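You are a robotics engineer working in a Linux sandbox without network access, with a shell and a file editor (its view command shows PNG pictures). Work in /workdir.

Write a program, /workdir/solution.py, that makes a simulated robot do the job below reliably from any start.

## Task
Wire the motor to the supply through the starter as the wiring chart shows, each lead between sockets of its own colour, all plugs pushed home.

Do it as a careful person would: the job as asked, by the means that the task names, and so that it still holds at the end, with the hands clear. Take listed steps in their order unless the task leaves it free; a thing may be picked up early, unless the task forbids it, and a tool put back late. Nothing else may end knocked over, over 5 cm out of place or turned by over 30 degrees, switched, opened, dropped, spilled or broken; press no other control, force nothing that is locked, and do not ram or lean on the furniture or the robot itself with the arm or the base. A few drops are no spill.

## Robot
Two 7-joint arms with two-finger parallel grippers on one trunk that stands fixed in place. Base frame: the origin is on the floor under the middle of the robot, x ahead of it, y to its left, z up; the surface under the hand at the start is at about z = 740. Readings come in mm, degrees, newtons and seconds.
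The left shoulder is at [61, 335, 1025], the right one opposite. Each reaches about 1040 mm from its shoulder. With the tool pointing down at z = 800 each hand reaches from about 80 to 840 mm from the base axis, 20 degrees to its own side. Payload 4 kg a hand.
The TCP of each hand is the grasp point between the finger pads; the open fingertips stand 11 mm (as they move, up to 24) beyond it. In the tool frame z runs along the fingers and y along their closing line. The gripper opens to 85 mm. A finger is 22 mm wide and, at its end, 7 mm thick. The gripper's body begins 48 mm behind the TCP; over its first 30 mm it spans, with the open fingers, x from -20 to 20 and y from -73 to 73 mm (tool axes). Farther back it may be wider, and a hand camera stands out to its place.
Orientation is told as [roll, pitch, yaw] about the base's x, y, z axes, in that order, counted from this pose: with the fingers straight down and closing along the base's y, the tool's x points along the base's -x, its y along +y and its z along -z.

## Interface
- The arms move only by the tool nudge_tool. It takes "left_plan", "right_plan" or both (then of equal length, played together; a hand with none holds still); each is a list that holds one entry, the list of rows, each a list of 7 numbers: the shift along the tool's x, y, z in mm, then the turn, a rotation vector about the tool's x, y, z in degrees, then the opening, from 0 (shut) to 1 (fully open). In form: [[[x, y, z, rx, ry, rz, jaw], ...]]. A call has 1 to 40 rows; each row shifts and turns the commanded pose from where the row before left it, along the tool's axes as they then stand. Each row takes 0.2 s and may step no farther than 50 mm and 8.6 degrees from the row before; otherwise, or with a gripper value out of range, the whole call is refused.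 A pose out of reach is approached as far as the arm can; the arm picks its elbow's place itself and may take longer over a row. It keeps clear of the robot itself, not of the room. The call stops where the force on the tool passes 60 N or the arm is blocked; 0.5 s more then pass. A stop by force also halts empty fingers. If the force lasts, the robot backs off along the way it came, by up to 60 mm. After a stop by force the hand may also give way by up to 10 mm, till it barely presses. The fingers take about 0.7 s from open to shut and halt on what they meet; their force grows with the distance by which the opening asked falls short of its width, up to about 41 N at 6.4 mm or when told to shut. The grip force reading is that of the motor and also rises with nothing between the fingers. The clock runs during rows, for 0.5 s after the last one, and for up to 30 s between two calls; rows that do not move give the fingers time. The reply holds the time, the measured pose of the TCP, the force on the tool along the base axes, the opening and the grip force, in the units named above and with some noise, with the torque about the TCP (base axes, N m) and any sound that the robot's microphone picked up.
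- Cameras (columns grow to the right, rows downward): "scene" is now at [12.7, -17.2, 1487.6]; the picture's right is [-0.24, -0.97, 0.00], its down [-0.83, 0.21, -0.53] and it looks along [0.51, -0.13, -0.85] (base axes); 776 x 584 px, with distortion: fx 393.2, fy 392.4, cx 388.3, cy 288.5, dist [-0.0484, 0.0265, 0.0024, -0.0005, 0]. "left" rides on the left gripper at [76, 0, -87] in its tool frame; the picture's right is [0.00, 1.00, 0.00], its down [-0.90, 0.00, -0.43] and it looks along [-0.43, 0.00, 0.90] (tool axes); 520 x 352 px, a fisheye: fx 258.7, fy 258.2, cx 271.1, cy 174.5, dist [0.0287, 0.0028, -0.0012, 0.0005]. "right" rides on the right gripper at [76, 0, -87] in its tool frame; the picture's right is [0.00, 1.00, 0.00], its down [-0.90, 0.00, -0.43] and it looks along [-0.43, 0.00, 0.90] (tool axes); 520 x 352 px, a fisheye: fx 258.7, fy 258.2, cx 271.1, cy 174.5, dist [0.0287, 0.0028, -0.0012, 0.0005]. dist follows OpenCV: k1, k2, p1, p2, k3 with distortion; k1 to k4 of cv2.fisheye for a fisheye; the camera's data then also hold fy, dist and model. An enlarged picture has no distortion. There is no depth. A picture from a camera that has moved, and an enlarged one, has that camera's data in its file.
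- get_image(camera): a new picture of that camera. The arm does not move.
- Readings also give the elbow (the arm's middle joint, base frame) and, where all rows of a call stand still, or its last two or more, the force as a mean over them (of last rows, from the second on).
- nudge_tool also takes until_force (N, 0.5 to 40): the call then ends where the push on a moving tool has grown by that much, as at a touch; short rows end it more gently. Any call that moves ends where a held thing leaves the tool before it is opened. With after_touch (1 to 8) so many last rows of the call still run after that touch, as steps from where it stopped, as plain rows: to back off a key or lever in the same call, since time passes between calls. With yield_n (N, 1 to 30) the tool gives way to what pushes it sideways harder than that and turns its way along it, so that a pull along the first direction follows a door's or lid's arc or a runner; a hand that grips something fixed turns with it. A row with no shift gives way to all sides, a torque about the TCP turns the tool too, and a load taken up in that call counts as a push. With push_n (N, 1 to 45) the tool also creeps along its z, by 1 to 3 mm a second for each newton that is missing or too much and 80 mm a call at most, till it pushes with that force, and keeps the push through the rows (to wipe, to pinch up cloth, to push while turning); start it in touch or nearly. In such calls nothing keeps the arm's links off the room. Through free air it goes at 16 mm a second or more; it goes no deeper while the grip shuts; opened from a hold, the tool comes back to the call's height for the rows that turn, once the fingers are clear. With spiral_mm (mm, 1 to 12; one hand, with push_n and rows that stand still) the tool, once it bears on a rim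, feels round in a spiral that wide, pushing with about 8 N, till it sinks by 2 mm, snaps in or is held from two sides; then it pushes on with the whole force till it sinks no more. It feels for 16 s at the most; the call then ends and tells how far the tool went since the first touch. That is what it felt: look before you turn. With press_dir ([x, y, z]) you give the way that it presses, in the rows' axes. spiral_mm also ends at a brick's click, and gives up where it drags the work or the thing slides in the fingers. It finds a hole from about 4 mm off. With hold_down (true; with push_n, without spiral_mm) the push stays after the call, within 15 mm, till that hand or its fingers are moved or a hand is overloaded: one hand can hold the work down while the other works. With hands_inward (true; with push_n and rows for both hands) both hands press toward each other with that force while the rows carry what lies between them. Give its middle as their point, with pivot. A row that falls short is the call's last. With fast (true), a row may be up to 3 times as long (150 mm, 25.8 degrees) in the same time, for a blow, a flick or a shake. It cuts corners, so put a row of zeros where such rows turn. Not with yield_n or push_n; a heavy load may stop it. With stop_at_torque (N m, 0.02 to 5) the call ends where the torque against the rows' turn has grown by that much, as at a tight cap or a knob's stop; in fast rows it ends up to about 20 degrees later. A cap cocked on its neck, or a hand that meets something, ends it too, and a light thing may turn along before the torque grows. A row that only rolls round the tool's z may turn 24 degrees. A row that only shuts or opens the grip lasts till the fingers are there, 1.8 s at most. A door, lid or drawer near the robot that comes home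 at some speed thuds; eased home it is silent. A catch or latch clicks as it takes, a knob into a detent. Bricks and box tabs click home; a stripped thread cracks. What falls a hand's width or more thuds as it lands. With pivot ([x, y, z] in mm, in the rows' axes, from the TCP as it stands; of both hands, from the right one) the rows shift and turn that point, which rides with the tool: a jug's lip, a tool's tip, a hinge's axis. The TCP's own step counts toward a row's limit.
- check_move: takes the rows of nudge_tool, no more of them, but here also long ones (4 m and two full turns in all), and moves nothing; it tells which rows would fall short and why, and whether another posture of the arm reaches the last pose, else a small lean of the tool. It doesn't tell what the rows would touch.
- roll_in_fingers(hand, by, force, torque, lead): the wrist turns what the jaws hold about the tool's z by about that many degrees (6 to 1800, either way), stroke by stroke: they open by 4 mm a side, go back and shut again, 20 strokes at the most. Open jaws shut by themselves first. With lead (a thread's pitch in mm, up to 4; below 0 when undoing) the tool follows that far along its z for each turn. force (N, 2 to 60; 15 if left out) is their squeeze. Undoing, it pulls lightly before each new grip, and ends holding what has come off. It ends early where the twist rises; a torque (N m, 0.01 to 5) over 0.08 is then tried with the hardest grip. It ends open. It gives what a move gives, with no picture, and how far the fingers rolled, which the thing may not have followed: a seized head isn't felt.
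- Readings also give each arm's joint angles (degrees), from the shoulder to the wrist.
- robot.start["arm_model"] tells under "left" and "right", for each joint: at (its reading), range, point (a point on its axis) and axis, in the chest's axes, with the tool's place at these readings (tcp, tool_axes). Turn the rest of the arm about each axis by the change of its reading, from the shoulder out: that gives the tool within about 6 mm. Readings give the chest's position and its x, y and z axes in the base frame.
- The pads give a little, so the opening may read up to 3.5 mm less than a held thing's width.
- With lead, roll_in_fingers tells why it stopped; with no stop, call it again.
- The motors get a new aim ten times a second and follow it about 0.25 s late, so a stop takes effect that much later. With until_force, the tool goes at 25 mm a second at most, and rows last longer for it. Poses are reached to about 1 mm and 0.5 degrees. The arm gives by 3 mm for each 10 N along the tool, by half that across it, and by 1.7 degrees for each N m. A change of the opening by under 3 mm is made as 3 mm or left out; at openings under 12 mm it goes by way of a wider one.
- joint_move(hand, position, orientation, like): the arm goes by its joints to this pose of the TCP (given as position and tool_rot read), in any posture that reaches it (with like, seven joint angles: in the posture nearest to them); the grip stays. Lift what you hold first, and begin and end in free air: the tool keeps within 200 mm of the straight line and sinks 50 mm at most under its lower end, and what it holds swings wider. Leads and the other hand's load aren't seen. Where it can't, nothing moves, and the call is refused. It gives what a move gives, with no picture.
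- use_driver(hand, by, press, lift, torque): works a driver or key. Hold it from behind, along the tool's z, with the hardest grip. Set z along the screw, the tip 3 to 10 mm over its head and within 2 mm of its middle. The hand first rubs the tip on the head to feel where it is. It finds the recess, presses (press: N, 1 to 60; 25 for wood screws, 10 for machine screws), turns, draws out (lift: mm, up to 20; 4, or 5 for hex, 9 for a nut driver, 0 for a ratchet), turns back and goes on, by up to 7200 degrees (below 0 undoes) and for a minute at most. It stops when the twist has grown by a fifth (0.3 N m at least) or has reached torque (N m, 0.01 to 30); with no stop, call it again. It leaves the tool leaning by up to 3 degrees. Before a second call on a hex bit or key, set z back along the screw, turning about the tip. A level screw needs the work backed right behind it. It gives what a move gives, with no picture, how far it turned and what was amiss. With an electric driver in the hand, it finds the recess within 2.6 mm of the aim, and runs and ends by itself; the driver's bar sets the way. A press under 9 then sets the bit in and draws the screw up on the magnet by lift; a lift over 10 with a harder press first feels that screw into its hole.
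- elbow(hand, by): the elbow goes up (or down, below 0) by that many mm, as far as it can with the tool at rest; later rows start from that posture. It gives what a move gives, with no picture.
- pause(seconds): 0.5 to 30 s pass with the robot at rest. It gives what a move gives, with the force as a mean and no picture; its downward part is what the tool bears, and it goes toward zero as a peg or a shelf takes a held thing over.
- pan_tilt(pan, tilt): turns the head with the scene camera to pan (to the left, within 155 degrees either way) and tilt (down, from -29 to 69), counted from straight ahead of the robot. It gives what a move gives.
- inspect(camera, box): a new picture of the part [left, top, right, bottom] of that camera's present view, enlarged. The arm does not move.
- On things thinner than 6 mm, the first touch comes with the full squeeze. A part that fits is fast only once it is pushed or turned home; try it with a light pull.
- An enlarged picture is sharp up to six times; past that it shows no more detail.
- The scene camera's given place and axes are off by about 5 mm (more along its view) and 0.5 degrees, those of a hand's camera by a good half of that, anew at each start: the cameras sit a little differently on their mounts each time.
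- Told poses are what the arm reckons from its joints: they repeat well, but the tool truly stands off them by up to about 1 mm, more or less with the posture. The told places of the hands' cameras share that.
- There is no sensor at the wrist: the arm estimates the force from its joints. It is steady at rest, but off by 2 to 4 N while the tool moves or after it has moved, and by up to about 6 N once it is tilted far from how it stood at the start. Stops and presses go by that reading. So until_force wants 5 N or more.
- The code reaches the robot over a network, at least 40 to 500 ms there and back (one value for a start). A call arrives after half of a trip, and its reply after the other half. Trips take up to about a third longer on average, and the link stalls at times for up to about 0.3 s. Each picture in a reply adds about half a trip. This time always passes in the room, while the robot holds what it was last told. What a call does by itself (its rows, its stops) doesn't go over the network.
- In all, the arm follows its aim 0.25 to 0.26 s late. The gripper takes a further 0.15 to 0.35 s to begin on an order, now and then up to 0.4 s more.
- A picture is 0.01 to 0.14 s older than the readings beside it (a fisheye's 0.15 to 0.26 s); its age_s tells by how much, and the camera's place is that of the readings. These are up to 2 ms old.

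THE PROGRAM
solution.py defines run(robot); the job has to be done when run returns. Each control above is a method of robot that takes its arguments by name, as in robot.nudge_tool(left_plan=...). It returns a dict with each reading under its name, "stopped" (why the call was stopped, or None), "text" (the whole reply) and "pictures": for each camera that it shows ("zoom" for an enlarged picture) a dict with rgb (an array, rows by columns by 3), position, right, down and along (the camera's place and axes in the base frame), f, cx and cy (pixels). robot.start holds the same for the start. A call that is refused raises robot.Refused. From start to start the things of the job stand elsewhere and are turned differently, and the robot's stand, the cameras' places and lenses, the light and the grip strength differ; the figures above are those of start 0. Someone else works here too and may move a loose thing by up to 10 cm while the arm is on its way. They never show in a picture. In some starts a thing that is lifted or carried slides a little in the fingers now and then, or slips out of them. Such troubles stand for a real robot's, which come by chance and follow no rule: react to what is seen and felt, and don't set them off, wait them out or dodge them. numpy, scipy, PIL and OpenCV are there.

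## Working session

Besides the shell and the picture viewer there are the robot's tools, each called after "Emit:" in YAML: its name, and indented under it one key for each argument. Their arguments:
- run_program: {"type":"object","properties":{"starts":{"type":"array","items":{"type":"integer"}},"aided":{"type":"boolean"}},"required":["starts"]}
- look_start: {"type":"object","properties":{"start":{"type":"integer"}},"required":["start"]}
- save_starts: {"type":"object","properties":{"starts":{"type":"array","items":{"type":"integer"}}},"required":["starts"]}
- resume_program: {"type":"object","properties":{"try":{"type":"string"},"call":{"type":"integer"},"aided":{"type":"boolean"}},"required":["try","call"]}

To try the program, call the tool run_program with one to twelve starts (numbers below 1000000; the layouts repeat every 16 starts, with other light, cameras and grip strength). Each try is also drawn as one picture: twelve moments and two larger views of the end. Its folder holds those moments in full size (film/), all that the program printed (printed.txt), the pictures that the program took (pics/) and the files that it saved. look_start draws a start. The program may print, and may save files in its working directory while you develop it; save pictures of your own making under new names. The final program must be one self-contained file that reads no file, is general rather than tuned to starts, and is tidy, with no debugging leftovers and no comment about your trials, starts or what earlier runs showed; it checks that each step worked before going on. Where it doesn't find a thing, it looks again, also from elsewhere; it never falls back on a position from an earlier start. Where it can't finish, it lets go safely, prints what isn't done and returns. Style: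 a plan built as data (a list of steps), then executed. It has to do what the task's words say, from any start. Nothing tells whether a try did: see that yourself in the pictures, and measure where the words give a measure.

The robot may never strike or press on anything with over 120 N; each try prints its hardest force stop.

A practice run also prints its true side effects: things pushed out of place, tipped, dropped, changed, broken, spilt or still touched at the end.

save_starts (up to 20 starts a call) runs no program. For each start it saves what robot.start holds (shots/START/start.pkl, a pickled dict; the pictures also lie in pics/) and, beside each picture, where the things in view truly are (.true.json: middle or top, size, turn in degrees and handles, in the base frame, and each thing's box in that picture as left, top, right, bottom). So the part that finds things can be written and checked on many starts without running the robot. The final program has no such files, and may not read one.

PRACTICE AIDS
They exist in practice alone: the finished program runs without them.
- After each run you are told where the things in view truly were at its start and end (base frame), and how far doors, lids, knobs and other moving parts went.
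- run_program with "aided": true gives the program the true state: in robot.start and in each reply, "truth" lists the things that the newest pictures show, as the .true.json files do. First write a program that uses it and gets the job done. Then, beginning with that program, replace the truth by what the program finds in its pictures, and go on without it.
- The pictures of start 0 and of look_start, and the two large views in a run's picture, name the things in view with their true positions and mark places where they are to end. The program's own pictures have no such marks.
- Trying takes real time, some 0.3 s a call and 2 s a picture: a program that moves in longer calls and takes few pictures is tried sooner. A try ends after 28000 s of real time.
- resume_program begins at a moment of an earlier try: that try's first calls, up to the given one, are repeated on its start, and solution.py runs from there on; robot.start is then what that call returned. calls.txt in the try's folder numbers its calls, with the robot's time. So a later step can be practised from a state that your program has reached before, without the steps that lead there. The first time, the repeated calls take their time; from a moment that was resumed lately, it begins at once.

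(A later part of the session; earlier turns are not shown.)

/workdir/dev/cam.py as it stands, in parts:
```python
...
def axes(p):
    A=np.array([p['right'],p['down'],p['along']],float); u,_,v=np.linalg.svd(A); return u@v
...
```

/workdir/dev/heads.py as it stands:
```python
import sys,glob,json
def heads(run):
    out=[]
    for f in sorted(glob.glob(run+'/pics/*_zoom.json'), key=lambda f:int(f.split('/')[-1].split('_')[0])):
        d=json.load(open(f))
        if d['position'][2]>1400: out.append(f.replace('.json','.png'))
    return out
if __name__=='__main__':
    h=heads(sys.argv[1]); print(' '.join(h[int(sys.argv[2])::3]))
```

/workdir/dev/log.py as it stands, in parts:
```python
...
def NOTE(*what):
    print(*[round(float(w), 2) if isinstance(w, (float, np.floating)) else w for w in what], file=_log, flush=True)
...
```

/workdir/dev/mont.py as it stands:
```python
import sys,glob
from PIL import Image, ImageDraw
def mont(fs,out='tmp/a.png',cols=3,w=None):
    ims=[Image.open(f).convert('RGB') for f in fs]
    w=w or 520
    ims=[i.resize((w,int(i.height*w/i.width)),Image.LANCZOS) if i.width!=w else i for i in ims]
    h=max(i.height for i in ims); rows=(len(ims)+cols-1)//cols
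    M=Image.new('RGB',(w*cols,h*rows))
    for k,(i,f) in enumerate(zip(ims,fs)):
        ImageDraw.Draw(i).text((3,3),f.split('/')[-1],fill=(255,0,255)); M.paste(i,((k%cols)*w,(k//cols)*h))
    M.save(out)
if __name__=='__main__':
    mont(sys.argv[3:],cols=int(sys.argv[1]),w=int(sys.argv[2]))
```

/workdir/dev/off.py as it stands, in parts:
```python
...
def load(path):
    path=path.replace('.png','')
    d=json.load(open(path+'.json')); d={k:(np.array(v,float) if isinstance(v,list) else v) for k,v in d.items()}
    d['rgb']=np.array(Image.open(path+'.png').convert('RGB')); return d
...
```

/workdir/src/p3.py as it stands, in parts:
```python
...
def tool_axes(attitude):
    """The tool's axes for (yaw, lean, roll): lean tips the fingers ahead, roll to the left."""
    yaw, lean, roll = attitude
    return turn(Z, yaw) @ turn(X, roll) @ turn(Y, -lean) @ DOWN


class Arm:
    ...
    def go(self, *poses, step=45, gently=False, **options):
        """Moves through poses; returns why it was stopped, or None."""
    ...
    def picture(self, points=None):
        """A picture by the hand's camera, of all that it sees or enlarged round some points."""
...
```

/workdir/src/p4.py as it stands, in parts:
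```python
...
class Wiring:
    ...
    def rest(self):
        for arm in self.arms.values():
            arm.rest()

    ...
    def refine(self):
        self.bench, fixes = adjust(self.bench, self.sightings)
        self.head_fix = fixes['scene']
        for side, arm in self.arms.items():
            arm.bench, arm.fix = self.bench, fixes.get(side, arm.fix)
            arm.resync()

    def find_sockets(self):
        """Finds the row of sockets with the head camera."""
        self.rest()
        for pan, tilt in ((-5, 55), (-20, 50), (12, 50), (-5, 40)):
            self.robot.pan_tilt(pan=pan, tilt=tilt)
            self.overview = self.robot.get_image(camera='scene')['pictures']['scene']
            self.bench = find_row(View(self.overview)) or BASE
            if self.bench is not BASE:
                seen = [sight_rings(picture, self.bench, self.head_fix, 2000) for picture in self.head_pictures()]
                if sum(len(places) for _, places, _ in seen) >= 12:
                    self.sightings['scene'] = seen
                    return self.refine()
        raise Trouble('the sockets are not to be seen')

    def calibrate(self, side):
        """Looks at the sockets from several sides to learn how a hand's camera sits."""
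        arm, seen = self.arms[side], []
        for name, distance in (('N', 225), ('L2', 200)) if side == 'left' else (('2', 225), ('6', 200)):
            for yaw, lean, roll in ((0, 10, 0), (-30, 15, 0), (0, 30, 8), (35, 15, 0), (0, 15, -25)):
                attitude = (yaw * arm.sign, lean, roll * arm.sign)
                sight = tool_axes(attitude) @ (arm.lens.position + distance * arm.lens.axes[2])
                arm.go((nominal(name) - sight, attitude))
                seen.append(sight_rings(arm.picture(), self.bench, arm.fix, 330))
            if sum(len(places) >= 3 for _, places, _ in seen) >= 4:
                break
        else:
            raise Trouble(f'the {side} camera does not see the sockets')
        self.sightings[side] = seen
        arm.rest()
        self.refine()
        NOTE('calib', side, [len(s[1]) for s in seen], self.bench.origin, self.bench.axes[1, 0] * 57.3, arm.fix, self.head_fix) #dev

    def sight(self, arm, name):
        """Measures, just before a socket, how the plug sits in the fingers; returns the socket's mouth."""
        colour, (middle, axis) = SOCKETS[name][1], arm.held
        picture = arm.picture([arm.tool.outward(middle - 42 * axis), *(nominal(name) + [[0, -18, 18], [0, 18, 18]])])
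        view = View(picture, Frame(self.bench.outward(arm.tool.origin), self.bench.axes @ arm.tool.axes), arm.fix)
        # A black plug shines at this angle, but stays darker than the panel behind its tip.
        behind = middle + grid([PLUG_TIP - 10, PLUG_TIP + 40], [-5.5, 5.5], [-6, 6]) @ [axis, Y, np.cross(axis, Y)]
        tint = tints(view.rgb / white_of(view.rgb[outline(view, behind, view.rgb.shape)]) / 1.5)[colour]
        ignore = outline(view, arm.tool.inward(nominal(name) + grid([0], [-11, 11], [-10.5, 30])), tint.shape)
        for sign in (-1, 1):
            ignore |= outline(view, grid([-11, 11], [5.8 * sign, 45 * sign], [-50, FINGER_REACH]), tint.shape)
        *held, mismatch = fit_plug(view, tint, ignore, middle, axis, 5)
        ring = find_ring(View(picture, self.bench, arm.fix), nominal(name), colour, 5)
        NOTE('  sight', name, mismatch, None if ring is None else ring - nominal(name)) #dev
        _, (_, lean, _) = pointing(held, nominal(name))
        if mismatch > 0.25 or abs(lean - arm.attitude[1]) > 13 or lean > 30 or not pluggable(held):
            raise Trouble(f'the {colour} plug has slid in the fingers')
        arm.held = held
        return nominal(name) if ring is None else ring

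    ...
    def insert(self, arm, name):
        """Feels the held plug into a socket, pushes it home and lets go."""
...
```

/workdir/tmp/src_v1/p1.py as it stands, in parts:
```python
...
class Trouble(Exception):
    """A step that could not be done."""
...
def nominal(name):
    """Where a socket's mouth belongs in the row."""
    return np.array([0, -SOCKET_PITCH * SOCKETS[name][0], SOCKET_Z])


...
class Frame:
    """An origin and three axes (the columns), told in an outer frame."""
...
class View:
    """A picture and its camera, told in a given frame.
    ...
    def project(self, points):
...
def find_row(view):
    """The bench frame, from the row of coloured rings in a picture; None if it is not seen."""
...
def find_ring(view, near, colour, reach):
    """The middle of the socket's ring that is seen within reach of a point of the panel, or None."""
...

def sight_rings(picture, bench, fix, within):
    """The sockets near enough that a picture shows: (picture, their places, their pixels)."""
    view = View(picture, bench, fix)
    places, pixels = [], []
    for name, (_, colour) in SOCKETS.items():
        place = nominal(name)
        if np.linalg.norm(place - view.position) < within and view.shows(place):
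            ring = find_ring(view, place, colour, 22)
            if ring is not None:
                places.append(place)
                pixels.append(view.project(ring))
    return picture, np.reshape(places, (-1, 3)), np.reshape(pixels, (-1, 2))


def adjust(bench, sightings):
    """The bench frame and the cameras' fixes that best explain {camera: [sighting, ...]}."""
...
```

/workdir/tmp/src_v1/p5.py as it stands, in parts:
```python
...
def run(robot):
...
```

Emit:
run_program:
  starts: [128,129,130,131,136,137,138,139,140,141,142,158]

```text
start 128: the program ran to its end; ended at 1190 s after 706 calls; force stops 0; side effects: none; picture: runs/038_start128/film.png
truly, at the start (base frame, mm): yellow lead middle [395.0, -134.0, 743.0]; yellow plug middle [502.0, -87.0, 747.0], turned -77.0 degrees; yellow plug middle [512.0, -132.0, 747.0], turned -77.0 degrees; green lead middle [513.0, 175.0, 743.0]; green plug middle [596.0, 255.0, 747.0], turned -54.0 degrees; green plug middle [623.0, 218.0, 747.0], turned -54.0 degrees; red lead middle [352.0, -344.0, 743.0]; red plug middle [459.0, -297.0, 747.0], turned -77.0 degrees; red plug middle [469.0, -342.0, 747.0], turned -77.0 degrees; blue lead middle [371.0, 44.0, 743.0]; blue plug middle [477.0, 94.0, 747.0], turned -76.0 degrees; blue plug middle [487.0, 50.0, 747.0], turned -76.0 degrees; black lead middle [280.0, -471.0, 743.0]; black plug middle [397.0, -470.0, 747.0], turned -100.0 degrees; black plug middle [388.0, -515.0, 747.0], turned -100.0 degrees; yellow lead middle [411.0, -430.0, 743.0]
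truly, at the end (base frame, mm): yellow lead middle [465.0, 47.0, 765.0]; yellow plug middle [556.0, -64.0, 785.0], turned -90.0 degrees; yellow plug middle [556.0, 152.0, 785.0], turned 89.0 degrees; green lead middle [460.0, 11.0, 783.0]; green plug middle [556.0, -100.0, 785.0], turned -90.0 degrees; green plug middle [555.0, 116.0, 785.0], turned 90.0 degrees; red lead middle [458.0, -28.0, 770.0]; red plug middle [556.0, 80.0, 785.0], turned -90.0 degrees; red plug middle [555.0, -136.0, 785.0], turned -90.0 degrees; blue lead middle [462.0, -67.0, 775.0]; blue plug middle [556.0, -172.0, 785.0], turned 89.0 degrees; blue plug middle [556.0, 44.0, 785.0], turned -90.0 degrees; black lead middle [462.0, -103.0, 779.0]; black plug middle [556.0, -208.0, 785.0], turned 88.0 degrees; black plug middle [556.0, 8.0, 785.0], turned -90.0 degrees; yellow lead middle [472.0, -293.0, 766.0]
C to A1: the plug slipped out of the fingers; looking again
All eight leads are plugged in and home.

start 129: the program ran to its end; ended at 1334 s after 707 calls; force stops 0; side effects: none; picture: runs/038_start129/film.png
truly, at the start (base frame, mm): yellow lead middle [449.0, -92.0, 743.0]; yellow plug middle [550.0, -33.0, 747.0], turned -71.0 degrees; yellow plug middle [565.0, -76.0, 747.0], turned -71.0 degrees; green lead middle [414.0, 229.0, 743.0]; green plug middle [530.0, 244.0, 747.0], turned -94.0 degrees; green plug middle [527.0, 198.0, 747.0], turned -94.0 degrees; red lead middle [487.0, -272.0, 743.0]; red plug middle [596.0, -233.0, 747.0], turned -81.0 degrees; red plug middle [603.0, -278.0, 747.0], turned -81.0 degrees; blue lead middle [442.0, 111.0, 743.0]; blue plug middle [556.0, 134.0, 747.0], turned -90.0 degrees; blue plug middle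 [556.0, 88.0, 747.0], turned -90.0 degrees; black lead middle [389.0, -447.0, 743.0]; black plug middle [499.0, -407.0, 747.0], turned -81.0 degrees; black plug middle [506.0, -452.0, 747.0], turned -81.0 degrees; yellow lead middle [473.0, -374.0, 743.0]
truly, at the end (base frame, mm): yellow lead middle [564.0, 97.0, 763.0]; yellow plug middle [656.0, -14.0, 785.0], turned -90.0 degrees; yellow plug middle [656.0, 202.0, 785.0], turned 90.0 degrees; green lead middle [560.0, 56.0, 768.0]; green plug middle [656.0, 166.0, 785.0], turned -90.0 degrees; green plug middle [656.0, -50.0, 785.0], turned -90.0 degrees; red lead middle [553.0, -343.0, 772.0]; red plug middle [656.0, -410.0, 784.0], turned -99.0 degrees; red plug middle [655.0, -266.0, 785.0], turned -90.0 degrees; blue lead middle [560.0, -14.0, 764.0]; blue plug middle [656.0, 94.0, 785.0], turned -90.0 degrees; blue plug middle [655.0, -122.0, 785.0], turned -90.0 degrees; black lead middle [559.0, -49.0, 768.0]; black plug middle [656.0, 58.0, 785.0], turned -90.0 degrees; black plug middle [656.0, -158.0, 785.0], turned -90.0 degrees; yellow lead middle [554.0, -259.0, 760.0]
All eight leads are plugged in and home.

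start 130: the program ran to its end; ended at 1439 s after 760 calls; force stops 0; side effects: none; picture: runs/038_start130/film.png
truly, at the start (base frame, mm): yellow lead middle [409.0, -42.0, 743.0]; yellow plug middle [518.0, 1.0, 747.0], turned -80.0 degrees; yellow plug middle [526.0, -44.0, 747.0], turned -80.0 degrees; green lead middle [384.0, 319.0, 743.0]; green plug middle [496.0, 284.0, 747.0], turned -118.0 degrees; green plug middle [474.0, 244.0, 747.0], turned -118.0 degrees; red lead middle [400.0, -211.0, 743.0]; red plug middle [516.0, -193.0, 747.0], turned -92.0 degrees; red plug middle [514.0, -238.0, 747.0], turned -92.0 degrees; blue lead middle [379.0, 234.0, 743.0]; blue plug middle [484.0, 181.0, 747.0], turned -128.0 degrees; blue plug middle [454.0, 144.0, 747.0], turned -127.0 degrees; black lead middle [331.0, -377.0, 743.0]; black plug middle [446.0, -357.0, 747.0], turned -92.0 degrees; black plug middle [445.0, -403.0, 747.0], turned -91.0 degrees; yellow lead middle [473.0, -338.0, 743.0]
truly, at the end (base frame, mm): yellow lead middle [512.0, 144.0, 762.0]; yellow plug middle [606.0, 252.0, 785.0], turned -90.0 degrees; yellow plug middle [606.0, 36.0, 785.0], turned -90.0 degrees; green lead middle [511.0, 105.0, 766.0]; green plug middle [606.0, 216.0, 785.0], turned -90.0 degrees; green plug middle [606.0, 0.0, 785.0], turned -90.0 degrees; red lead middle [528.0, 71.0, 772.0]; red plug middle [606.0, -36.0, 785.0], turned -91.0 degrees; red plug middle [606.0, 180.0, 785.0], turned -90.0 degrees; blue lead middle [511.0, 36.0, 764.0]; blue plug middle [606.0, 144.0, 785.0], turned -90.0 degrees; blue plug middle [605.0, -72.0, 785.0], turned -90.0 degrees; black lead middle [509.0, -1.0, 769.0]; black plug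 middle [606.0, 108.0, 785.0], turned -90.0 degrees; black plug middle [606.0, -108.0, 785.0], turned -90.0 degrees; yellow lead middle [507.0, -221.0, 770.0]
2 to U: the plug slipped out of the fingers; looking again
All eight leads are plugged in and home.

start 131: the program ran to its end; ended at 1053 s after 688 calls; force stops 0; side effects: none; picture: runs/038_start131/film.png
truly, at the start (base frame, mm): yellow lead middle [461.0, -121.0, 743.0]; yellow plug middle [577.0, -106.0, 747.0], turned -94.0 degrees; yellow plug middle [574.0, -152.0, 747.0], turned -94.0 degrees; green lead middle [454.0, 196.0, 743.0]; green plug middle [568.0, 219.0, 747.0], turned -90.0 degrees; green plug middle [568.0, 173.0, 747.0], turned -90.0 degrees; red lead middle [457.0, -298.0, 744.0]; red plug middle [573.0, -295.0, 747.0], turned -98.0 degrees; red plug middle [566.0, -340.0, 747.0], turned -99.0 degrees; blue lead middle [374.0, 91.0, 743.0]; blue plug middle [490.0, 81.0, 747.0], turned -106.0 degrees; blue plug middle [478.0, 37.0, 747.0], turned -106.0 degrees; black lead middle [470.0, -490.0, 743.0]; black plug middle [587.0, -494.0, 747.0], turned -103.0 degrees; black plug middle [576.0, -539.0, 747.0], turned -103.0 degrees; yellow lead middle [518.0, -381.0, 743.0]
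truly, at the end (base frame, mm): yellow lead middle [564.0, 47.0, 765.0]; yellow plug middle [656.0, -64.0, 785.0], turned -90.0 degrees; yellow plug middle [655.0, 152.0, 785.0], turned 90.0 degrees; green lead middle [560.0, 11.0, 781.0]; green plug middle [655.0, -100.0, 785.0], turned -90.0 degrees; green plug middle [657.0, 116.0, 785.0], turned 90.0 degrees; red lead middle [558.0, -28.0, 771.0]; red plug middle [656.0, 80.0, 785.0], turned -90.0 degrees; red plug middle [656.0, -136.0, 785.0], turned -90.0 degrees; blue lead middle [562.0, -67.0, 773.0]; blue plug middle [656.0, -172.0, 785.0], turned 90.0 degrees; blue plug middle [656.0, 44.0, 785.0], turned -90.0 degrees; black lead middle [559.0, -101.0, 773.0]; black plug middle [656.0, 8.0, 785.0], turned -90.0 degrees; black plug middle [656.0, -208.0, 785.0], turned -90.0 degrees; yellow lead middle [549.0, -317.0, 764.0]
All eight leads are plugged in and home.

start 136: the program ran to its end; ended at 1605 s after 911 calls; force stops 0; side effects: none; picture: runs/038_start136/film.png
truly, at the start (base frame, mm): yellow lead middle [495.0, -90.0, 743.0]; yellow plug middle [604.0, -46.0, 747.0], turned -79.0 degrees; yellow plug middle [612.0, -91.0, 747.0], turned -79.0 degrees; green lead middle [633.0, 245.0, 743.0]; green plug middle [733.0, 305.0, 747.0], turned -70.0 degrees; green plug middle [749.0, 262.0, 747.0], turned -70.0 degrees; red lead middle [512.0, -286.0, 744.0]; red plug middle [613.0, -229.0, 747.0], turned -70.0 degrees; red plug middle [629.0, -271.0, 747.0], turned -73.0 degrees; blue lead middle [560.0, 142.0, 745.0]; blue plug middle [679.0, 169.0, 747.0], turned -85.0 degrees; blue plug middle [670.0, 131.0, 747.0], turned -81.0 degrees; black lead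 middle [455.0, -487.0, 743.0]; black plug middle [560.0, -434.0, 747.0], turned -75.0 degrees; black plug middle [572.0, -479.0, 747.0], turned -75.0 degrees; yellow lead middle [473.0, -304.0, 743.0]
truly, at the end (base frame, mm): yellow lead middle [604.0, -272.0, 772.0]; yellow plug middle [706.0, -194.0, 785.0], turned -90.0 degrees; yellow plug middle [706.0, -338.0, 785.0], turned -90.0 degrees; green lead middle [609.0, 56.0, 773.0]; green plug middle [706.0, 166.0, 785.0], turned -90.0 degrees; green plug middle [706.0, -50.0, 785.0], turned -90.0 degrees; red lead middle [601.0, -324.0, 767.0]; red plug middle [706.0, -266.0, 785.0], turned -90.0 degrees; red plug middle [706.0, -410.0, 785.0], turned -90.0 degrees; blue lead middle [615.0, -18.0, 766.0]; blue plug middle [705.0, -122.0, 785.0], turned 91.0 degrees; blue plug middle [706.0, 94.0, 785.0], turned -90.0 degrees; black lead middle [608.0, -49.0, 782.0]; black plug middle [705.0, 58.0, 785.0], turned -90.0 degrees; black plug middle [706.0, -158.0, 785.0], turned -90.0 degrees; yellow lead middle [629.0, 94.0, 772.0]
2 to U: the plug slipped out of the fingers; looking again
4 to V: the green plug has slid in the fingers; looking again
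L2 to 3: the green plug has slid in the fingers; looking again
L2 to 3: the plug slipped out of the fingers; looking again
C to A1: the right hand did not arrive (out of reach); looking again
C to A1: the right hand did not arrive (out of reach); looking again
C to A1: something is in the way of the fingers; looking again
C to A1: the black plug was missed; looking again
C to A1: the plug slipped out of the fingers; looking again
All eight leads are plugged in and home.

start 137: the program ran to its end; ended at 1044 s after 698 calls; force stops 0; side effects: none; picture: runs/038_start137/film.png
truly, at the start (base frame, mm): yellow lead middle [381.0, 7.0, 743.0]; yellow plug middle [497.0, 18.0, 747.0], turned -96.0 degrees; yellow plug middle [493.0, -27.0, 747.0], turned -96.0 degrees; green lead middle [500.0, 338.0, 743.0]; green plug middle [616.0, 355.0, 747.0], turned -92.0 degrees; green plug middle [614.0, 309.0, 747.0], turned -92.0 degrees; red lead middle [389.0, -201.0, 743.0]; red plug middle [505.0, -187.0, 747.0], turned -94.0 degrees; red plug middle [501.0, -233.0, 747.0], turned -94.0 degrees; blue lead middle [341.0, 205.0, 743.0]; blue plug middle [458.0, 200.0, 747.0], turned -104.0 degrees; blue plug middle [447.0, 155.0, 747.0], turned -104.0 degrees; black lead middle [296.0, -366.0, 743.0]; black plug middle [413.0, -364.0, 747.0], turned -100.0 degrees; black plug middle [405.0, -409.0, 747.0], turned -100.0 degrees; yellow lead middle [324.0, -269.0, 743.0]
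truly, at the end (base frame, mm): yellow lead middle [463.0, 147.0, 770.0]; yellow plug middle [556.0, 36.0, 785.0], turned -90.0 degrees; yellow plug middle [557.0, 252.0, 785.0], turned 90.0 degrees; green lead middle [461.0, 112.0, 778.0]; green plug middle [556.0, 0.0, 785.0], turned -90.0 degrees; green plug middle [556.0, 216.0, 785.0], turned 90.0 degrees; red lead middle [452.0, -293.0, 772.0]; red plug middle [556.0, -360.0, 785.0], turned 93.0 degrees; red plug middle [555.0, -216.0, 785.0], turned -90.0 degrees; blue lead middle [461.0, 33.0, 774.0]; blue plug middle [556.0, -72.0, 785.0], turned 90.0 degrees; blue plug middle [556.0, 144.0, 785.0], turned -90.0 degrees; black lead middle [457.0, -1.0, 775.0]; black plug middle [556.0, 108.0, 785.0], turned -90.0 degrees; black plug middle [555.0, -108.0, 785.0], turned -90.0 degrees; yellow lead middle [452.0, -212.0, 770.0]
All eight leads are plugged in and home.

start 138: the program ran to its end; ended at 992 s after 691 calls; force stops 0; side effects: none; picture: runs/038_start138/film.png
truly, at the start (base frame, mm): yellow lead middle [444.0, 27.0, 743.0]; yellow plug middle [560.0, 17.0, 747.0], turned -106.0 degrees; yellow plug middle [548.0, -27.0, 747.0], turned -106.0 degrees; green lead middle [551.0, 411.0, 743.0]; green plug middle [659.0, 367.0, 747.0], turned -124.0 degrees; green plug middle [634.0, 328.0, 747.0], turned -124.0 degrees; red lead middle [404.0, -144.0, 747.0]; red plug middle [509.0, -179.0, 747.0], turned 81.0 degrees; red plug middle [460.0, -237.0, 747.0], turned 20.0 degrees; blue lead middle [444.0, 198.0, 743.0]; blue plug middle [556.0, 231.0, 747.0], turned -85.0 degrees; blue plug middle [560.0, 185.0, 747.0], turned -85.0 degrees; black lead middle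 [377.0, -423.0, 743.0]; black plug middle [488.0, -385.0, 747.0], turned -82.0 degrees; black plug middle [494.0, -430.0, 747.0], turned -82.0 degrees; yellow lead middle [363.0, -271.0, 743.0]
truly, at the end (base frame, mm): yellow lead middle [514.0, 147.0, 769.0]; yellow plug middle [606.0, 36.0, 785.0], turned -90.0 degrees; yellow plug middle [606.0, 252.0, 785.0], turned 89.0 degrees; green lead middle [511.0, 104.0, 783.0]; green plug middle [605.0, 0.0, 785.0], turned 91.0 degrees; green plug middle [605.0, 216.0, 785.0], turned -90.0 degrees; red lead middle [511.0, 70.0, 773.0]; red plug middle [606.0, 180.0, 785.0], turned 90.0 degrees; red plug middle [606.0, -36.0, 785.0], turned -90.0 degrees; blue lead middle [511.0, 32.0, 772.0]; blue plug middle [606.0, -72.0, 785.0], turned 90.0 degrees; blue plug middle [606.0, 144.0, 785.0], turned -90.0 degrees; black lead middle [508.0, 1.0, 776.0]; black plug middle [606.0, 108.0, 785.0], turned -90.0 degrees; black plug middle [606.0, -108.0, 785.0], turned -90.0 degrees; yellow lead middle [505.0, -209.0, 759.0]
All eight leads are plugged in and home.

start 139: the program ran to its end; ended at 42 s after 39 calls; force stops 0; side effects: none; picture: runs/038_start139/film.png
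truly, at the start (base frame, mm): yellow lead middle [523.0, 11.0, 743.0]; yellow plug middle [625.0, 65.0, 747.0], turned -74.0 degrees; yellow plug middle [640.0, 23.0, 747.0], turned -73.0 degrees; green lead middle [487.0, 316.0, 743.0]; green plug middle [579.0, 388.0, 747.0], turned -63.0 degrees; green plug middle [600.0, 347.0, 747.0], turned -63.0 degrees; red lead middle [466.0, -137.0, 743.0]; red plug middle [580.0, -111.0, 747.0], turned -88.0 degrees; red plug middle [581.0, -157.0, 747.0], turned -88.0 degrees; blue lead middle [384.0, 168.0, 743.0]; blue plug middle [481.0, 232.0, 747.0], turned -68.0 degrees; blue plug middle [499.0, 189.0, 747.0], turned -68.0 degrees; black lead middle [542.0, -405.0, 743.0]; black plug middle [656.0, -382.0, 747.0], turned -90.0 degrees; black plug middle [657.0, -428.0, 747.0], turned -90.0 degrees; yellow lead middle [514.0, -278.0, 743.0]
truly, at the end (base frame, mm): yellow lead middle [523.0, 11.0, 743.0]; yellow plug middle [625.0, 65.0, 747.0], turned -74.0 degrees; yellow plug middle [640.0, 23.0, 747.0], turned -73.0 degrees; green lead middle [487.0, 316.0, 743.0]; green plug middle [579.0, 388.0, 747.0], turned -63.0 degrees; green plug middle [600.0, 347.0, 747.0], turned -63.0 degrees; red lead middle [466.0, -137.0, 743.0]; red plug middle [580.0, -111.0, 747.0], turned -88.0 degrees; red plug middle [581.0, -157.0, 747.0], turned -88.0 degrees; blue lead middle [384.0, 168.0, 743.0]; blue plug middle [481.0, 232.0, 747.0], turned -68.0 degrees; blue plug middle [499.0, 189.0, 747.0], turned -68.0 degrees; black lead middle [542.0, -405.0, 743.0]; black plug middle [656.0, -382.0, 747.0], turned -90.0 degrees; black plug middle [657.0, -428.0, 747.0], turned -90.0 degrees; yellow lead middle [514.0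, -278.0, 743.0]
Not done: calibrate left: the left camera does not see the sockets

start 140: the program ran to its end; ended at 1128 s after 767 calls; force stops 0; side effects: none; picture: runs/038_start140/film.png
truly, at the start (base frame, mm): yellow lead middle [466.0, 119.0, 745.0]; yellow plug middle [581.0, 108.0, 747.0], turned -105.0 degrees; yellow plug middle [569.0, 64.0, 747.0], turned -108.0 degrees; green lead middle [426.0, 382.0, 743.0]; green plug middle [542.0, 393.0, 747.0], turned -95.0 degrees; green plug middle [538.0, 348.0, 747.0], turned -95.0 degrees; red lead middle [428.0, -124.0, 743.0]; red plug middle [541.0, -96.0, 747.0], turned -87.0 degrees; red plug middle [544.0, -141.0, 747.0], turned -87.0 degrees; blue lead middle [411.0, 279.0, 743.0]; blue plug middle [527.0, 296.0, 747.0], turned -93.0 degrees; blue plug middle [525.0, 250.0, 747.0], turned -93.0 degrees; black lead middle [441.0, -354.0, 743.0]; black plug middle [528.0, -276.0, 747.0], turned -59.0 degrees; black plug middle [551.0, -316.0, 747.0], turned -59.0 degrees; yellow lead middle [421.0, -201.0, 743.0]
truly, at the end (base frame, mm): yellow lead middle [511.0, 242.0, 764.0]; yellow plug middle [605.0, 352.0, 785.0], turned -90.0 degrees; yellow plug middle [607.0, 136.0, 785.0], turned -90.0 degrees; green lead middle [508.0, 205.0, 776.0]; green plug middle [607.0, 316.0, 785.0], turned -90.0 degrees; green plug middle [606.0, 100.0, 785.0], turned -90.0 degrees; red lead middle [496.0, -187.0, 775.0]; red plug middle [606.0, -116.0, 785.0], turned -90.0 degrees; red plug middle [605.0, -260.0, 785.0], turned -89.0 degrees; blue lead middle [511.0, 133.0, 771.0]; blue plug middle [605.0, 28.0, 785.0], turned 90.0 degrees; blue plug middle [606.0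, 244.0, 785.0], turned -90.0 degrees; black lead middle [513.0, 96.0, 778.0]; black plug middle [606.0, -8.0, 785.0], turned 87.0 degrees; black plug middle [605.0, 208.0, 785.0], turned -90.0 degrees; yellow lead middle [502.0, -116.0, 768.0]
All eight leads are plugged in and home.

start 141: the program ran to its end; ended at 1206 s after 700 calls; force stops 0; side effects: none; picture: runs/038_start141/film.png
truly, at the start (base frame, mm): yellow lead middle [567.0, 40.0, 743.0]; yellow plug middle [684.0, 50.0, 747.0], turned -96.0 degrees; yellow plug middle [679.0, 5.0, 747.0], turned -96.0 degrees; green lead middle [593.0, 417.0, 743.0]; green plug middle [709.0, 402.0, 747.0], turned -108.0 degrees; green plug middle [695.0, 359.0, 747.0], turned -108.0 degrees; red lead middle [537.0, -119.0, 743.0]; red plug middle [653.0, -118.0, 747.0], turned -98.0 degrees; red plug middle [646.0, -162.0, 747.0], turned -103.0 degrees; blue lead middle [508.0, 264.0, 743.0]; blue plug middle [625.0, 274.0, 747.0], turned -96.0 degrees; blue plug middle [620.0, 229.0, 747.0], turned -96.0 degrees; black lead middle [440.0, -292.0, 743.0]; black plug middle [556.0, -304.0, 747.0], turned -107.0 degrees; black plug middle [542.0, -348.0, 747.0], turned -107.0 degrees; yellow lead middle [542.0, -205.0, 743.0]
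truly, at the end (base frame, mm): yellow lead middle [614.0, 198.0, 764.0]; yellow plug middle [706.0, 86.0, 785.0], turned -90.0 degrees; yellow plug middle [706.0, 302.0, 785.0], turned 90.0 degrees; green lead middle [608.0, 149.0, 774.0]; green plug middle [705.0, 266.0, 785.0], turned -90.0 degrees; green plug middle [706.0, 50.0, 785.0], turned -90.0 degrees; red lead middle [614.0, 127.0, 776.0]; red plug middle [706.0, 14.0, 785.0], turned -90.0 degrees; red plug middle [706.0, 230.0, 785.0], turned 89.0 degrees; blue lead middle [622.0, 84.0, 776.0]; blue plug middle [705.0, -22.0, 785.0], turned 90.0 degrees; blue plug middle [706.0, 194.0, 785.0], turned -90.0 degrees; black lead middle [613.0, 55.0, 793.0]; black plug middle [706.0, -58.0, 785.0], turned -90.0 degrees; black plug middle [706.0, 158.0, 785.0], turned 90.0 degrees; yellow lead middle [600.0, -166.0, 764.0]
4 to V: the plug slipped out of the fingers; looking again
6 to W: the plug slipped out of the fingers; looking again
All eight leads are plugged in and home.

start 142: the program ran to its end; ended at 971 s after 699 calls; force stops 0; side effects: none; picture: runs/038_start142/film.png
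truly, at the start (base frame, mm): yellow lead middle [564.0, -144.0, 744.0]; yellow plug middle [676.0, -104.0, 747.0], turned -80.0 degrees; yellow plug middle [680.0, -149.0, 747.0], turned -80.0 degrees; green lead middle [538.0, 206.0, 743.0]; green plug middle [648.0, 246.0, 747.0], turned -81.0 degrees; green plug middle [655.0, 200.0, 747.0], turned -81.0 degrees; red lead middle [571.0, -296.0, 743.0]; red plug middle [689.0, -273.0, 747.0], turned -88.0 degrees; red plug middle [683.0, -319.0, 747.0], turned -89.0 degrees; blue lead middle [512.0, 74.0, 743.0]; blue plug middle [621.0, 112.0, 747.0], turned -83.0 degrees; blue plug middle [629.0, 67.0, 747.0], turned -82.0 degrees; black lead middle [551.0, -523.0, 743.0]; black plug middle [665.0, -500.0, 747.0], turned -90.0 degrees; black plug middle [666.0, -546.0, 747.0], turned -90.0 degrees; yellow lead middle [497.0, -327.0, 745.0]
truly, at the end (base frame, mm): yellow lead middle [613.0, 47.0, 769.0]; yellow plug middle [706.0, -64.0, 785.0], turned -91.0 degrees; yellow plug middle [706.0, 152.0, 785.0], turned 89.0 degrees; green lead middle [611.0, 3.0, 782.0]; green plug middle [706.0, -100.0, 785.0], turned 89.0 degrees; green plug middle [705.0, 116.0, 785.0], turned -90.0 degrees; red lead middle [614.0, -23.0, 783.0]; red plug middle [706.0, -136.0, 785.0], turned -90.0 degrees; red plug middle [705.0, 80.0, 785.0], turned 90.0 degrees; blue lead middle [663.0, -81.0, 791.0]; blue plug middle [706.0, -172.0, 785.0], turned 90.0 degrees; blue plug middle [706.0, 43.0, 785.0], turned -89.0 degrees; black lead middle [613.0, -104.0, 782.0]; black plug middle [706.0, -208.0, 785.0], turned 105.0 degrees; black plug middle [706.0, 8.0, 785.0], turned -90.0 degrees; yellow lead middle [599.0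, -317.0, 764.0]
4 to V: the green plug has slid in the fingers; looking again
All eight leads are plugged in and home.

start 158: the program ran to its end; ended at 1174 s after 768 calls; force stops 0; side effects: none; picture: runs/038_start158/film.png
truly, at the start (base frame, mm): yellow lead middle [564.0, -144.0, 744.0]; yellow plug middle [676.0, -104.0, 747.0], turned -80.0 degrees; yellow plug middle [680.0, -149.0, 747.0], turned -80.0 degrees; green lead middle [538.0, 206.0, 743.0]; green plug middle [648.0, 246.0, 747.0], turned -81.0 degrees; green plug middle [655.0, 200.0, 747.0], turned -81.0 degrees; red lead middle [571.0, -296.0, 743.0]; red plug middle [689.0, -273.0, 747.0], turned -88.0 degrees; red plug middle [683.0, -319.0, 747.0], turned -89.0 degrees; blue lead middle [512.0, 74.0, 743.0]; blue plug middle [621.0, 112.0, 747.0], turned -83.0 degrees; blue plug middle [629.0, 67.0, 747.0], turned -82.0 degrees; black lead middle [551.0, -523.0, 743.0]; black plug middle [665.0, -500.0, 747.0], turned -90.0 degrees; black plug middle [666.0, -546.0, 747.0], turned -90.0 degrees; yellow lead middle [497.0, -327.0, 745.0]
truly, at the end (base frame, mm): yellow lead middle [632.0, 43.0, 770.0]; yellow plug middle [705.0, 152.0, 785.0], turned 90.0 degrees; yellow plug middle [706.0, -64.0, 785.0], turned 90.0 degrees; green lead middle [608.0, 6.0, 773.0]; green plug middle [706.0, 116.0, 785.0], turned -91.0 degrees; green plug middle [705.0, -100.0, 785.0], turned -90.0 degrees; red lead middle [627.0, -29.0, 772.0]; red plug middle [706.0, -136.0, 785.0], turned -90.0 degrees; red plug middle [706.0, 80.0, 785.0], turned -90.0 degrees; blue lead middle [613.0, -67.0, 768.0]; blue plug middle [706.0, -172.0, 785.0], turned 90.0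 degrees; blue plug middle [706.0, 44.0, 785.0], turned -90.0 degrees; black lead middle [612.0, -101.0, 778.0]; black plug middle [706.0, -208.0, 785.0], turned -113.0 degrees; black plug middle [706.0, 8.0, 785.0], turned -90.0 degrees; yellow lead middle [599.0, -316.0, 764.0]
4 to V: the green plug has slid in the fingers; looking again
L1 to 1: something is in the way of the fingers; looking again
L1 to 1: something is in the way of the fingers; looking again
All eight leads are plugged in and home.
```

```bash
cd /workdir; R=runs/038_start139; ls $R/pics/*.png | sed 's/.*\///' | tr '\n' ' '; python3 dev/mont.py 3 480 $(ls $R/pics/*_left.png | sed -n '2,4p;7,8p') $(ls $R/pics/*_zoom.png | sed -n 2p)
```

```text
000_left.png 000_right.png 000_scene.png 005_scene.png 006_zoom.png 007_zoom.png 008_zoom.png 012_left.png 015_left.png 019_left.png 022_left.png 026_left.png 029_left.png 033_left.png 036_left.png 040_left.png 043_left.png 
```

View /workdir/tmp/a.png

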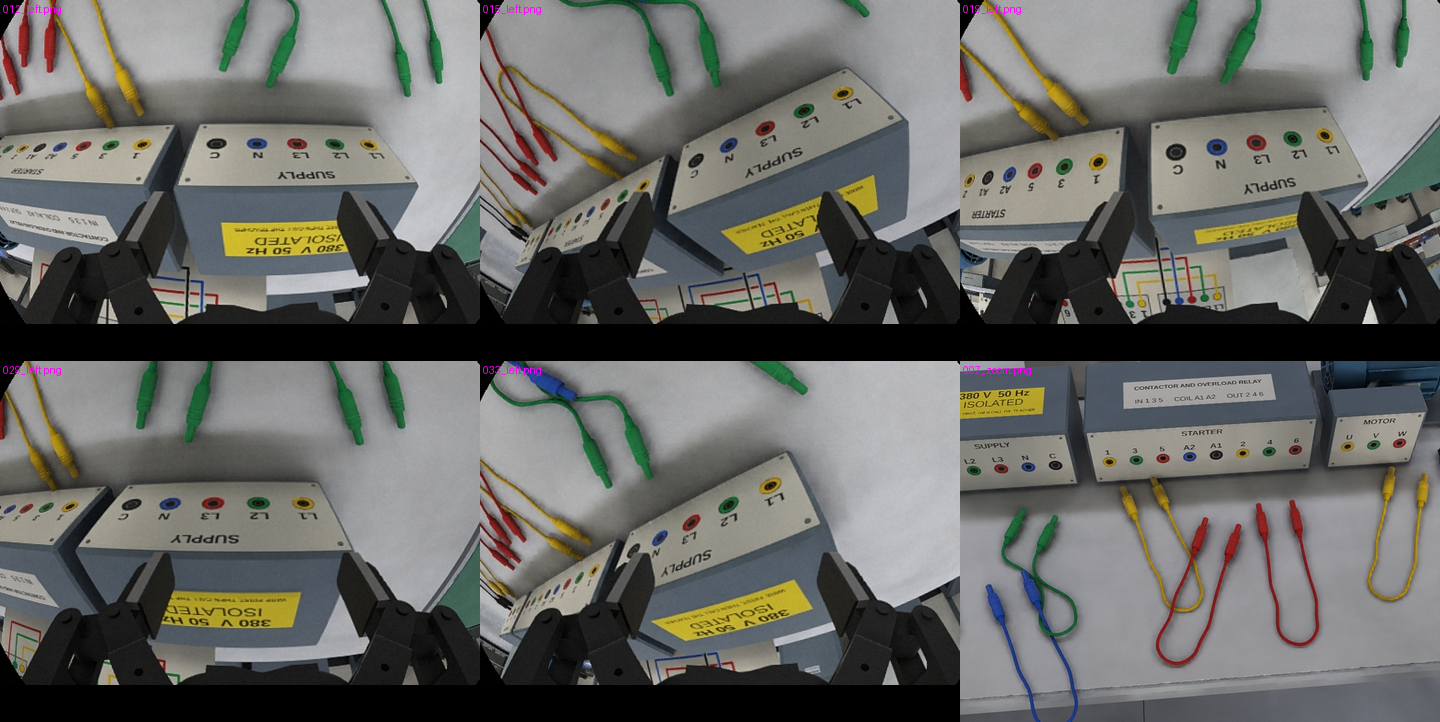

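```bash
cd /workdir; cat > tmp/cal.py <<'E'
exec(open('dev/off.py').read())
sys.path.insert(0,'dev')
from heads import heads
from multiprocessing import Pool
def one(run):
    h=heads(run)
    b0=find_row(View(load(sorted(glob.glob(run+'/pics/*_scene.png'))[1])))
    seen=[sight_rings(load(f),b0,np.zeros(6),2000) for f in h[:3]]
    b,fx=adjust(b0,{'scene':seen})
    ls=[sight_rings(load(f),b,np.zeros(6),330) for f in sorted(glob.glob(run+'/pics/*_left.png'))[1:6]]
    v=View(ls[0][0],b); r=find_ring(v,nominal('N'),'blue',45)
    res=np.concatenate([View(p,b,fx['scene']).project(pl)-px for p,pl,px in seen])
    ex=(b.origin[0]-14.3+25)%50-25; ey=(b.origin[1]-2+25)%50-25
    return '%s err %.1f %.1f %.1f yaw %.1f n %d res %.1f'%(run[5:],ex,ey,b.origin[2]-740,b.axes[1,0]*57.3,len(res),abs(res).max()),[len(s[1]) for s in ls], None if r is None else (r-nominal('N'))[1:]
with Pool(4) as P:
    for r in P.map(one,sorted(glob.glob('runs/030_start*')+glob.glob('runs/036_start*')+glob.glob('runs/038_start*'))): print(*r)
E
python3 tmp/cal.py
```

```text
030_start60 err 2.6 -3.4 0.2 yaw -0.4 n 24 res 0.1 [9, 6, 10, 10, 7] [ 0.5 -3.9]
030_start61 err -11.3 3.3 0.2 yaw 0.3 n 23 res 0.2 [9, 6, 10, 10, 8] [-3.6 12.2]
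030_start62 err -4.6 4.9 -0.4 yaw 0.1 n 23 res 0.1 [9, 6, 10, 9, 7] [-6.9 -0.5]
030_start63 err 3.9 -2.4 0.1 yaw -0.2 n 23 res 0.1 [9, 6, 10, 9, 8] [ 2.1 -3.6]
030_start64 err -3.2 -6.5 0.1 yaw -0.5 n 24 res 0.2 [9, 6, 10, 10, 8] [6.9 6.9]
030_start65 err -0.6 -1.7 -0.3 yaw -0.1 n 23 res 0.1 [9, 6, 10, 10, 8] [ 1.4 -2.9]
030_start66 err -3.8 -1.8 0.0 yaw -0.3 n 24 res 0.1 [9, 6, 10, 10, 8] [ 4.8 -3.8]
030_start67 err 3.5 -5.3 -0.0 yaw -0.2 n 23 res 0.1 [9, 6, 10, 10, 7] [ 6.6 -6.7]
030_start68 err 3.4 -0.6 -0.1 yaw -0.2 n 24 res 0.3 [9, 6, 10, 10, 7] [-0.6 -3.8]
030_start69 err -3.5 2.4 0.0 yaw 0.1 n 24 res 0.1 [9, 5, 10, 10, 6] [-3.3  1.2]
030_start70 err -7.9 -4.6 0.3 yaw -0.0 n 23 res 0.1 [8, 6, 10, 10, 7] [ 3.2 15.8]
030_start71 err -0.1 -5.1 0.1 yaw -0.2 n 23 res 0.1 [9, 6, 10, 10, 8] [5.4 4.6]
036_start110 err -2.8 -4.1 0.4 yaw -0.4 n 23 res 0.1 [9, 6, 10, 10, 8] [-1.8  5.4]
036_start126 err -2.9 5.8 0.3 yaw -0.1 n 23 res 0.1 [9, 6, 10, 10, 6] [-3.3  2.6]
036_start46 err -2.5 -7.0 0.4 yaw -0.3 n 23 res 0.1 [9, 6, 10, 10, 6] [7.5 2.2]
036_start62 err -4.7 4.7 -0.4 yaw 0.1 n 23 res 0.1 [9, 6, 10, 9, 7] [-6.8 -0.6]
036_start72 err 2.4 -5.0 -0.7 yaw -0.3 n 22 res 0.1 [9, 6, 10, 10, 8] [ 4.1 -3.8]
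036_start78 err 8.9 5.5 -0.6 yaw 0.2 n 23 res 0.2 [8, 6, 10, 10, 7] [ -5.1 -11.9]
036_start88 err -8.1 2.7 -0.2 yaw 0.2 n 22 res 0.2 [9, 6, 10, 9, 7] [-1.1 14. ]
036_start94 err -1.7 -2.9 0.2 yaw 0.2 n 23 res 0.1 [9, 6, 10, 9, 8] [2.  0.9]
038_start128 err -6.5 -1.0 -0.0 yaw 0.0 n 24 res 0.2 [9, 6, 10, 10, 8] [-1.4  9.8]
038_start129 err -3.6 8.7 -0.1 yaw 0.5 n 23 res 0.1 [9, 6, 10, 9, 8] [-7.5  4.4]
038_start130 err 4.6 1.6 0.1 yaw 0.4 n 24 res 0.2 [9, 7, 10, 9, 7] [-3.3 -5.6]
038_start131 err -8.7 3.1 -0.1 yaw 0.4 n 23 res 0.1 [9, 6, 10, 10, 7] [-1.2  8.9]
038_start136 err 8.9 -8.2 -0.1 yaw -0.5 n 22 res 0.1 [9, 7, 10, 8, 8] [  9.  -13.4]
038_start137 err 0.4 2.3 0.0 yaw -0.2 n 24 res 0.2 [9, 7, 10, 10, 7] [-1.2  1.8]
038_start138 err -5.8 3.6 -0.3 yaw 0.1 n 24 res 0.2 [9, 6, 10, 10, 8] [-4.9  2.7]
038_start139 err 12.9 -3.3 0.6 yaw -0.2 n 23 res 0.1 [0, 0, 10, 0, 1] [  6.9 -26.9]
038_start140 err 0.8 1.1 -0.1 yaw -0.1 n 25 res 0.1 [9, 6, 10, 10, 7] [0.2 3.4]
038_start141 err -2.8 0.8 0.5 yaw -0.1 n 23 res 0.2 [9, 6, 10, 10, 8] [0.1 6.4]
038_start142 err 5.6 3.8 0.3 yaw 0.3 n 23 res 0.1 [7, 5, 9, 9, 5] [ -6.8 -16.1]
038_start158 err -7.4 3.8 0.2 yaw 0.4 n 23 res 0.1 [9, 6, 10, 9, 7] [-4.8 12.2]
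```

```bash
cd /workdir; python3 - <<'E'
def sub(f,a,b):
    s=open(f).read(); assert s.count(a)==1,(f,a,s.count(a)); open(f,'w').write(s.replace(a,b))
sub('src/p1.py','''def sight_rings(picture, bench, fix, within):
    """The sockets near enough that a picture shows: (picture, their places, their pixels)."""''','''def sight_rings(picture, bench, fix, reach, farthest=np.inf):
    """The sockets that a picture shows within reach of their places: (picture, places, pixels)."""''')
sub('src/p1.py','view.position) < within and','view.position) < farthest and')
sub('src/p1.py','find_ring(view, place, colour, 22)','find_ring(view, place, colour, reach)')
sub('src/p4.py','self.head_fix, 2000)','self.head_fix, 22)')
s=open('src/p4.py').read(); i=s.index('    def calibrate('); j=s.index('    def sight(')
open('src/p4.py','w').write(s[:i]+'''    def calibrate(self, side):
        """Looks at the sockets from several sides to learn how a hand's camera sits, first roughly, then finely."""
        arm, pictures = self.arms[side], []
        for name, distance in (('N', 225), ('L2', 200)) if side == 'left' else (('2', 225), ('6', 200)):
            for yaw, lean, roll in ((0, 10, 0), (-30, 15, 0), (0, 30, 8), (35, 15, 0), (0, 15, -25)):
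                attitude = (yaw * arm.sign, lean, roll * arm.sign)
                sight = tool_axes(attitude) @ (arm.lens.position + distance * arm.lens.axes[2])
                arm.go((nominal(name) - sight, attitude))
                pictures.append(arm.picture())
            arm.rest()
            for reach in (40, 22):
                self.sightings[side] = [sight_rings(picture, self.bench, arm.fix, reach, 330) for picture in pictures]
                self.refine()
                NOTE('calib', side, [len(s[1]) for s in self.sightings[side]], self.bench.origin, self.bench.axes[1, 0] * 57.3, arm.fix, self.head_fix) #dev
            if sum(len(places) >= 3 for _, places, _ in self.sightings[side]) >= 4:
                return
        raise Trouble(f'the {side} camera does not see the sockets')

'''+s[j:])
E
cat > tmp/cal.py <<'E'
exec(open('dev/off.py').read())
sys.path.insert(0,'dev')
from heads import heads
from multiprocessing import Pool
def one(run):
    h=heads(run)
    b0=find_row(View(load(sorted(glob.glob(run+'/pics/*_scene.png'))[1])))
    seen=[sight_rings(load(f),b0,np.zeros(6),22) for f in h[:3]]
    b1,fx=adjust(b0,{'scene':seen})
    pics=[load(f) for f in sorted(glob.glob(run+'/pics/*_left.png'))[1:6]]
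    out=[];ref=None
    for off in (None,(25,0,0),(-25,0,0),(18,18,0),(-18,-18,0)):
        b=b1 if off is None else Frame(ref.origin+off,ref.axes); fix=np.zeros(6); n=[]
        for reach in (40,22):
            ls=[sight_rings(p,b,fix,reach,330) for p in pics]; n.append(sum(len(s[1]) for s in ls))
            b,fx=adjust(b,{'scene':seen,'left':ls}); fix=fx['left']
        res=np.concatenate([View(p,b,fix).project(pl)-px for p,pl,px in ls])
        if off is None: ref=b; out.append('err %.1f %.1f %.1f'%((b.origin[0]-14.3+25)%50-25,(b.origin[1]-2+25)%50-25,b.origin[2]-740))
        out.append('%d>%d r%.1f d%.1f'%(*n,abs(res).max() if len(res) else 99,np.linalg.norm(b.origin-ref.origin)))
    return run[14:]+' '+' | '.join(out)
with Pool(4) as P:
    print('\n'.join(P.map(one,sorted(glob.glob('runs/036_start*')+glob.glob('runs/038_start*')))))
E
python3 tmp/cal.py
```

```text
110 err 0.5 0.3 -0.6 | 43>42 r0.6 d0.0 | 38>42 r0.6 d0.0 | 40>42 r0.7 d0.0 | 31>42 r0.6 d0.0 | 41>42 r0.7 d0.0
126 err -0.1 0.7 -0.5 | 41>42 r1.1 d0.0 | 37>41 r1.2 d0.1 | 34>42 r1.1 d0.0 | 35>41 r1.1 d0.1 | 35>42 r1.1 d0.0
46 err -0.2 0.2 0.3 | 40>42 r0.6 d0.0 | 40>42 r0.6 d0.0 | 34>41 r0.6 d0.1 | 35>42 r0.6 d0.0 | 35>42 r0.5 d0.0
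62 err -0.2 1.0 -0.5 | 41>41 r0.6 d0.0 | 36>41 r0.5 d0.0 | 39>40 r0.6 d0.0 | 30>40 r0.6 d0.0 | 39>41 r0.6 d0.0
72 err -0.0 0.0 0.6 | 43>44 r0.4 d0.0 | 40>44 r0.5 d0.0 | 39>44 r0.4 d0.1 | 34>44 r0.4 d0.1 | 36>44 r0.4 d0.0
78 err 0.1 0.8 -0.4 | 45>45 r0.4 d0.0 | 38>45 r0.4 d0.0 | 34>43 r0.5 d0.0 | 35>45 r0.4 d0.0 | 35>45 r0.5 d0.0
88 err -1.3 0.2 0.1 | 41>41 r0.6 d0.0 | 40>41 r0.5 d0.0 | 38>41 r0.5 d0.1 | 40>41 r0.5 d0.0 | 33>41 r0.5 d0.0
94 err -0.6 0.5 -0.2 | 42>41 r0.6 d0.0 | 41>41 r0.6 d0.0 | 35>41 r0.6 d0.1 | 38>41 r0.6 d0.0 | 34>41 r0.6 d0.0
128 err 0.0 -0.3 -0.1 | 43>42 r0.3 d0.0 | 40>42 r0.3 d0.0 | 40>43 r0.3 d0.0 | 34>42 r0.3 d0.0 | 37>42 r0.3 d0.0
129 err -0.2 0.2 -0.2 | 42>41 r0.7 d0.0 | 37>41 r0.7 d0.0 | 37>41 r0.6 d0.0 | 33>41 r0.7 d0.0 | 35>41 r0.7 d0.0
130 err 0.4 0.2 -0.1 | 42>44 r0.4 d0.0 | 36>44 r0.4 d0.0 | 41>44 r0.4 d0.0 | 31>44 r0.4 d0.0 | 39>44 r0.4 d0.0
131 err 0.1 0.5 -0.2 | 42>42 r0.5 d0.0 | 39>42 r0.5 d0.0 | 40>42 r0.5 d0.0 | 33>42 r0.5 d0.0 | 40>42 r0.5 d0.0
136 err -1.2 -0.2 1.1 | 43>45 r0.9 d0.0 | 40>45 r0.8 d0.0 | 39>45 r0.9 d0.0 | 35>45 r0.9 d0.0 | 35>45 r0.9 d0.0
137 err 0.1 0.2 0.2 | 43>43 r0.5 d0.0 | 41>43 r0.4 d0.0 | 39>43 r0.5 d0.0 | 36>43 r0.4 d0.0 | 35>43 r0.4 d0.0
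138 err -0.4 0.7 -0.4 | 43>41 r0.3 d0.0 | 38>41 r0.3 d0.0 | 41>41 r0.3 d0.0 | 34>41 r0.3 d0.0 | 39>41 r0.3 d0.0
139 err -0.1 -0.3 -0.2 | 44>46 r0.3 d0.0 | 16>46 r0.4 d0.0 | 42>46 r0.4 d0.0 | 29>46 r0.3 d0.0 | 39>46 r0.3 d0.0
140 err 0.9 0.2 -0.1 | 42>44 r0.5 d0.0 | 40>44 r0.5 d0.0 | 42>44 r0.6 d0.0 | 36>44 r0.5 d0.0 | 36>44 r0.5 d0.1
141 err -0.0 0.3 0.7 | 43>44 r0.3 d0.0 | 39>44 r0.3 d0.0 | 37>43 r0.3 d0.0 | 36>44 r0.3 d0.0 | 37>44 r0.3 d0.0
142 err -0.7 0.4 -0.5 | 43>42 r0.5 d0.0 | 22>43 r0.5 d0.1 | 36>41 r0.5 d0.1 | 27>41 r0.6 d0.0 | 37>42 r0.6 d0.0
158 err 0.3 -0.6 -0.2 | 41>41 r0.5 d0.0 | 40>41 r0.5 d0.0 | 40>41 r0.5 d0.0 | 36>41 r0.5 d0.0 | 37>41 r0.5 d0.0
```

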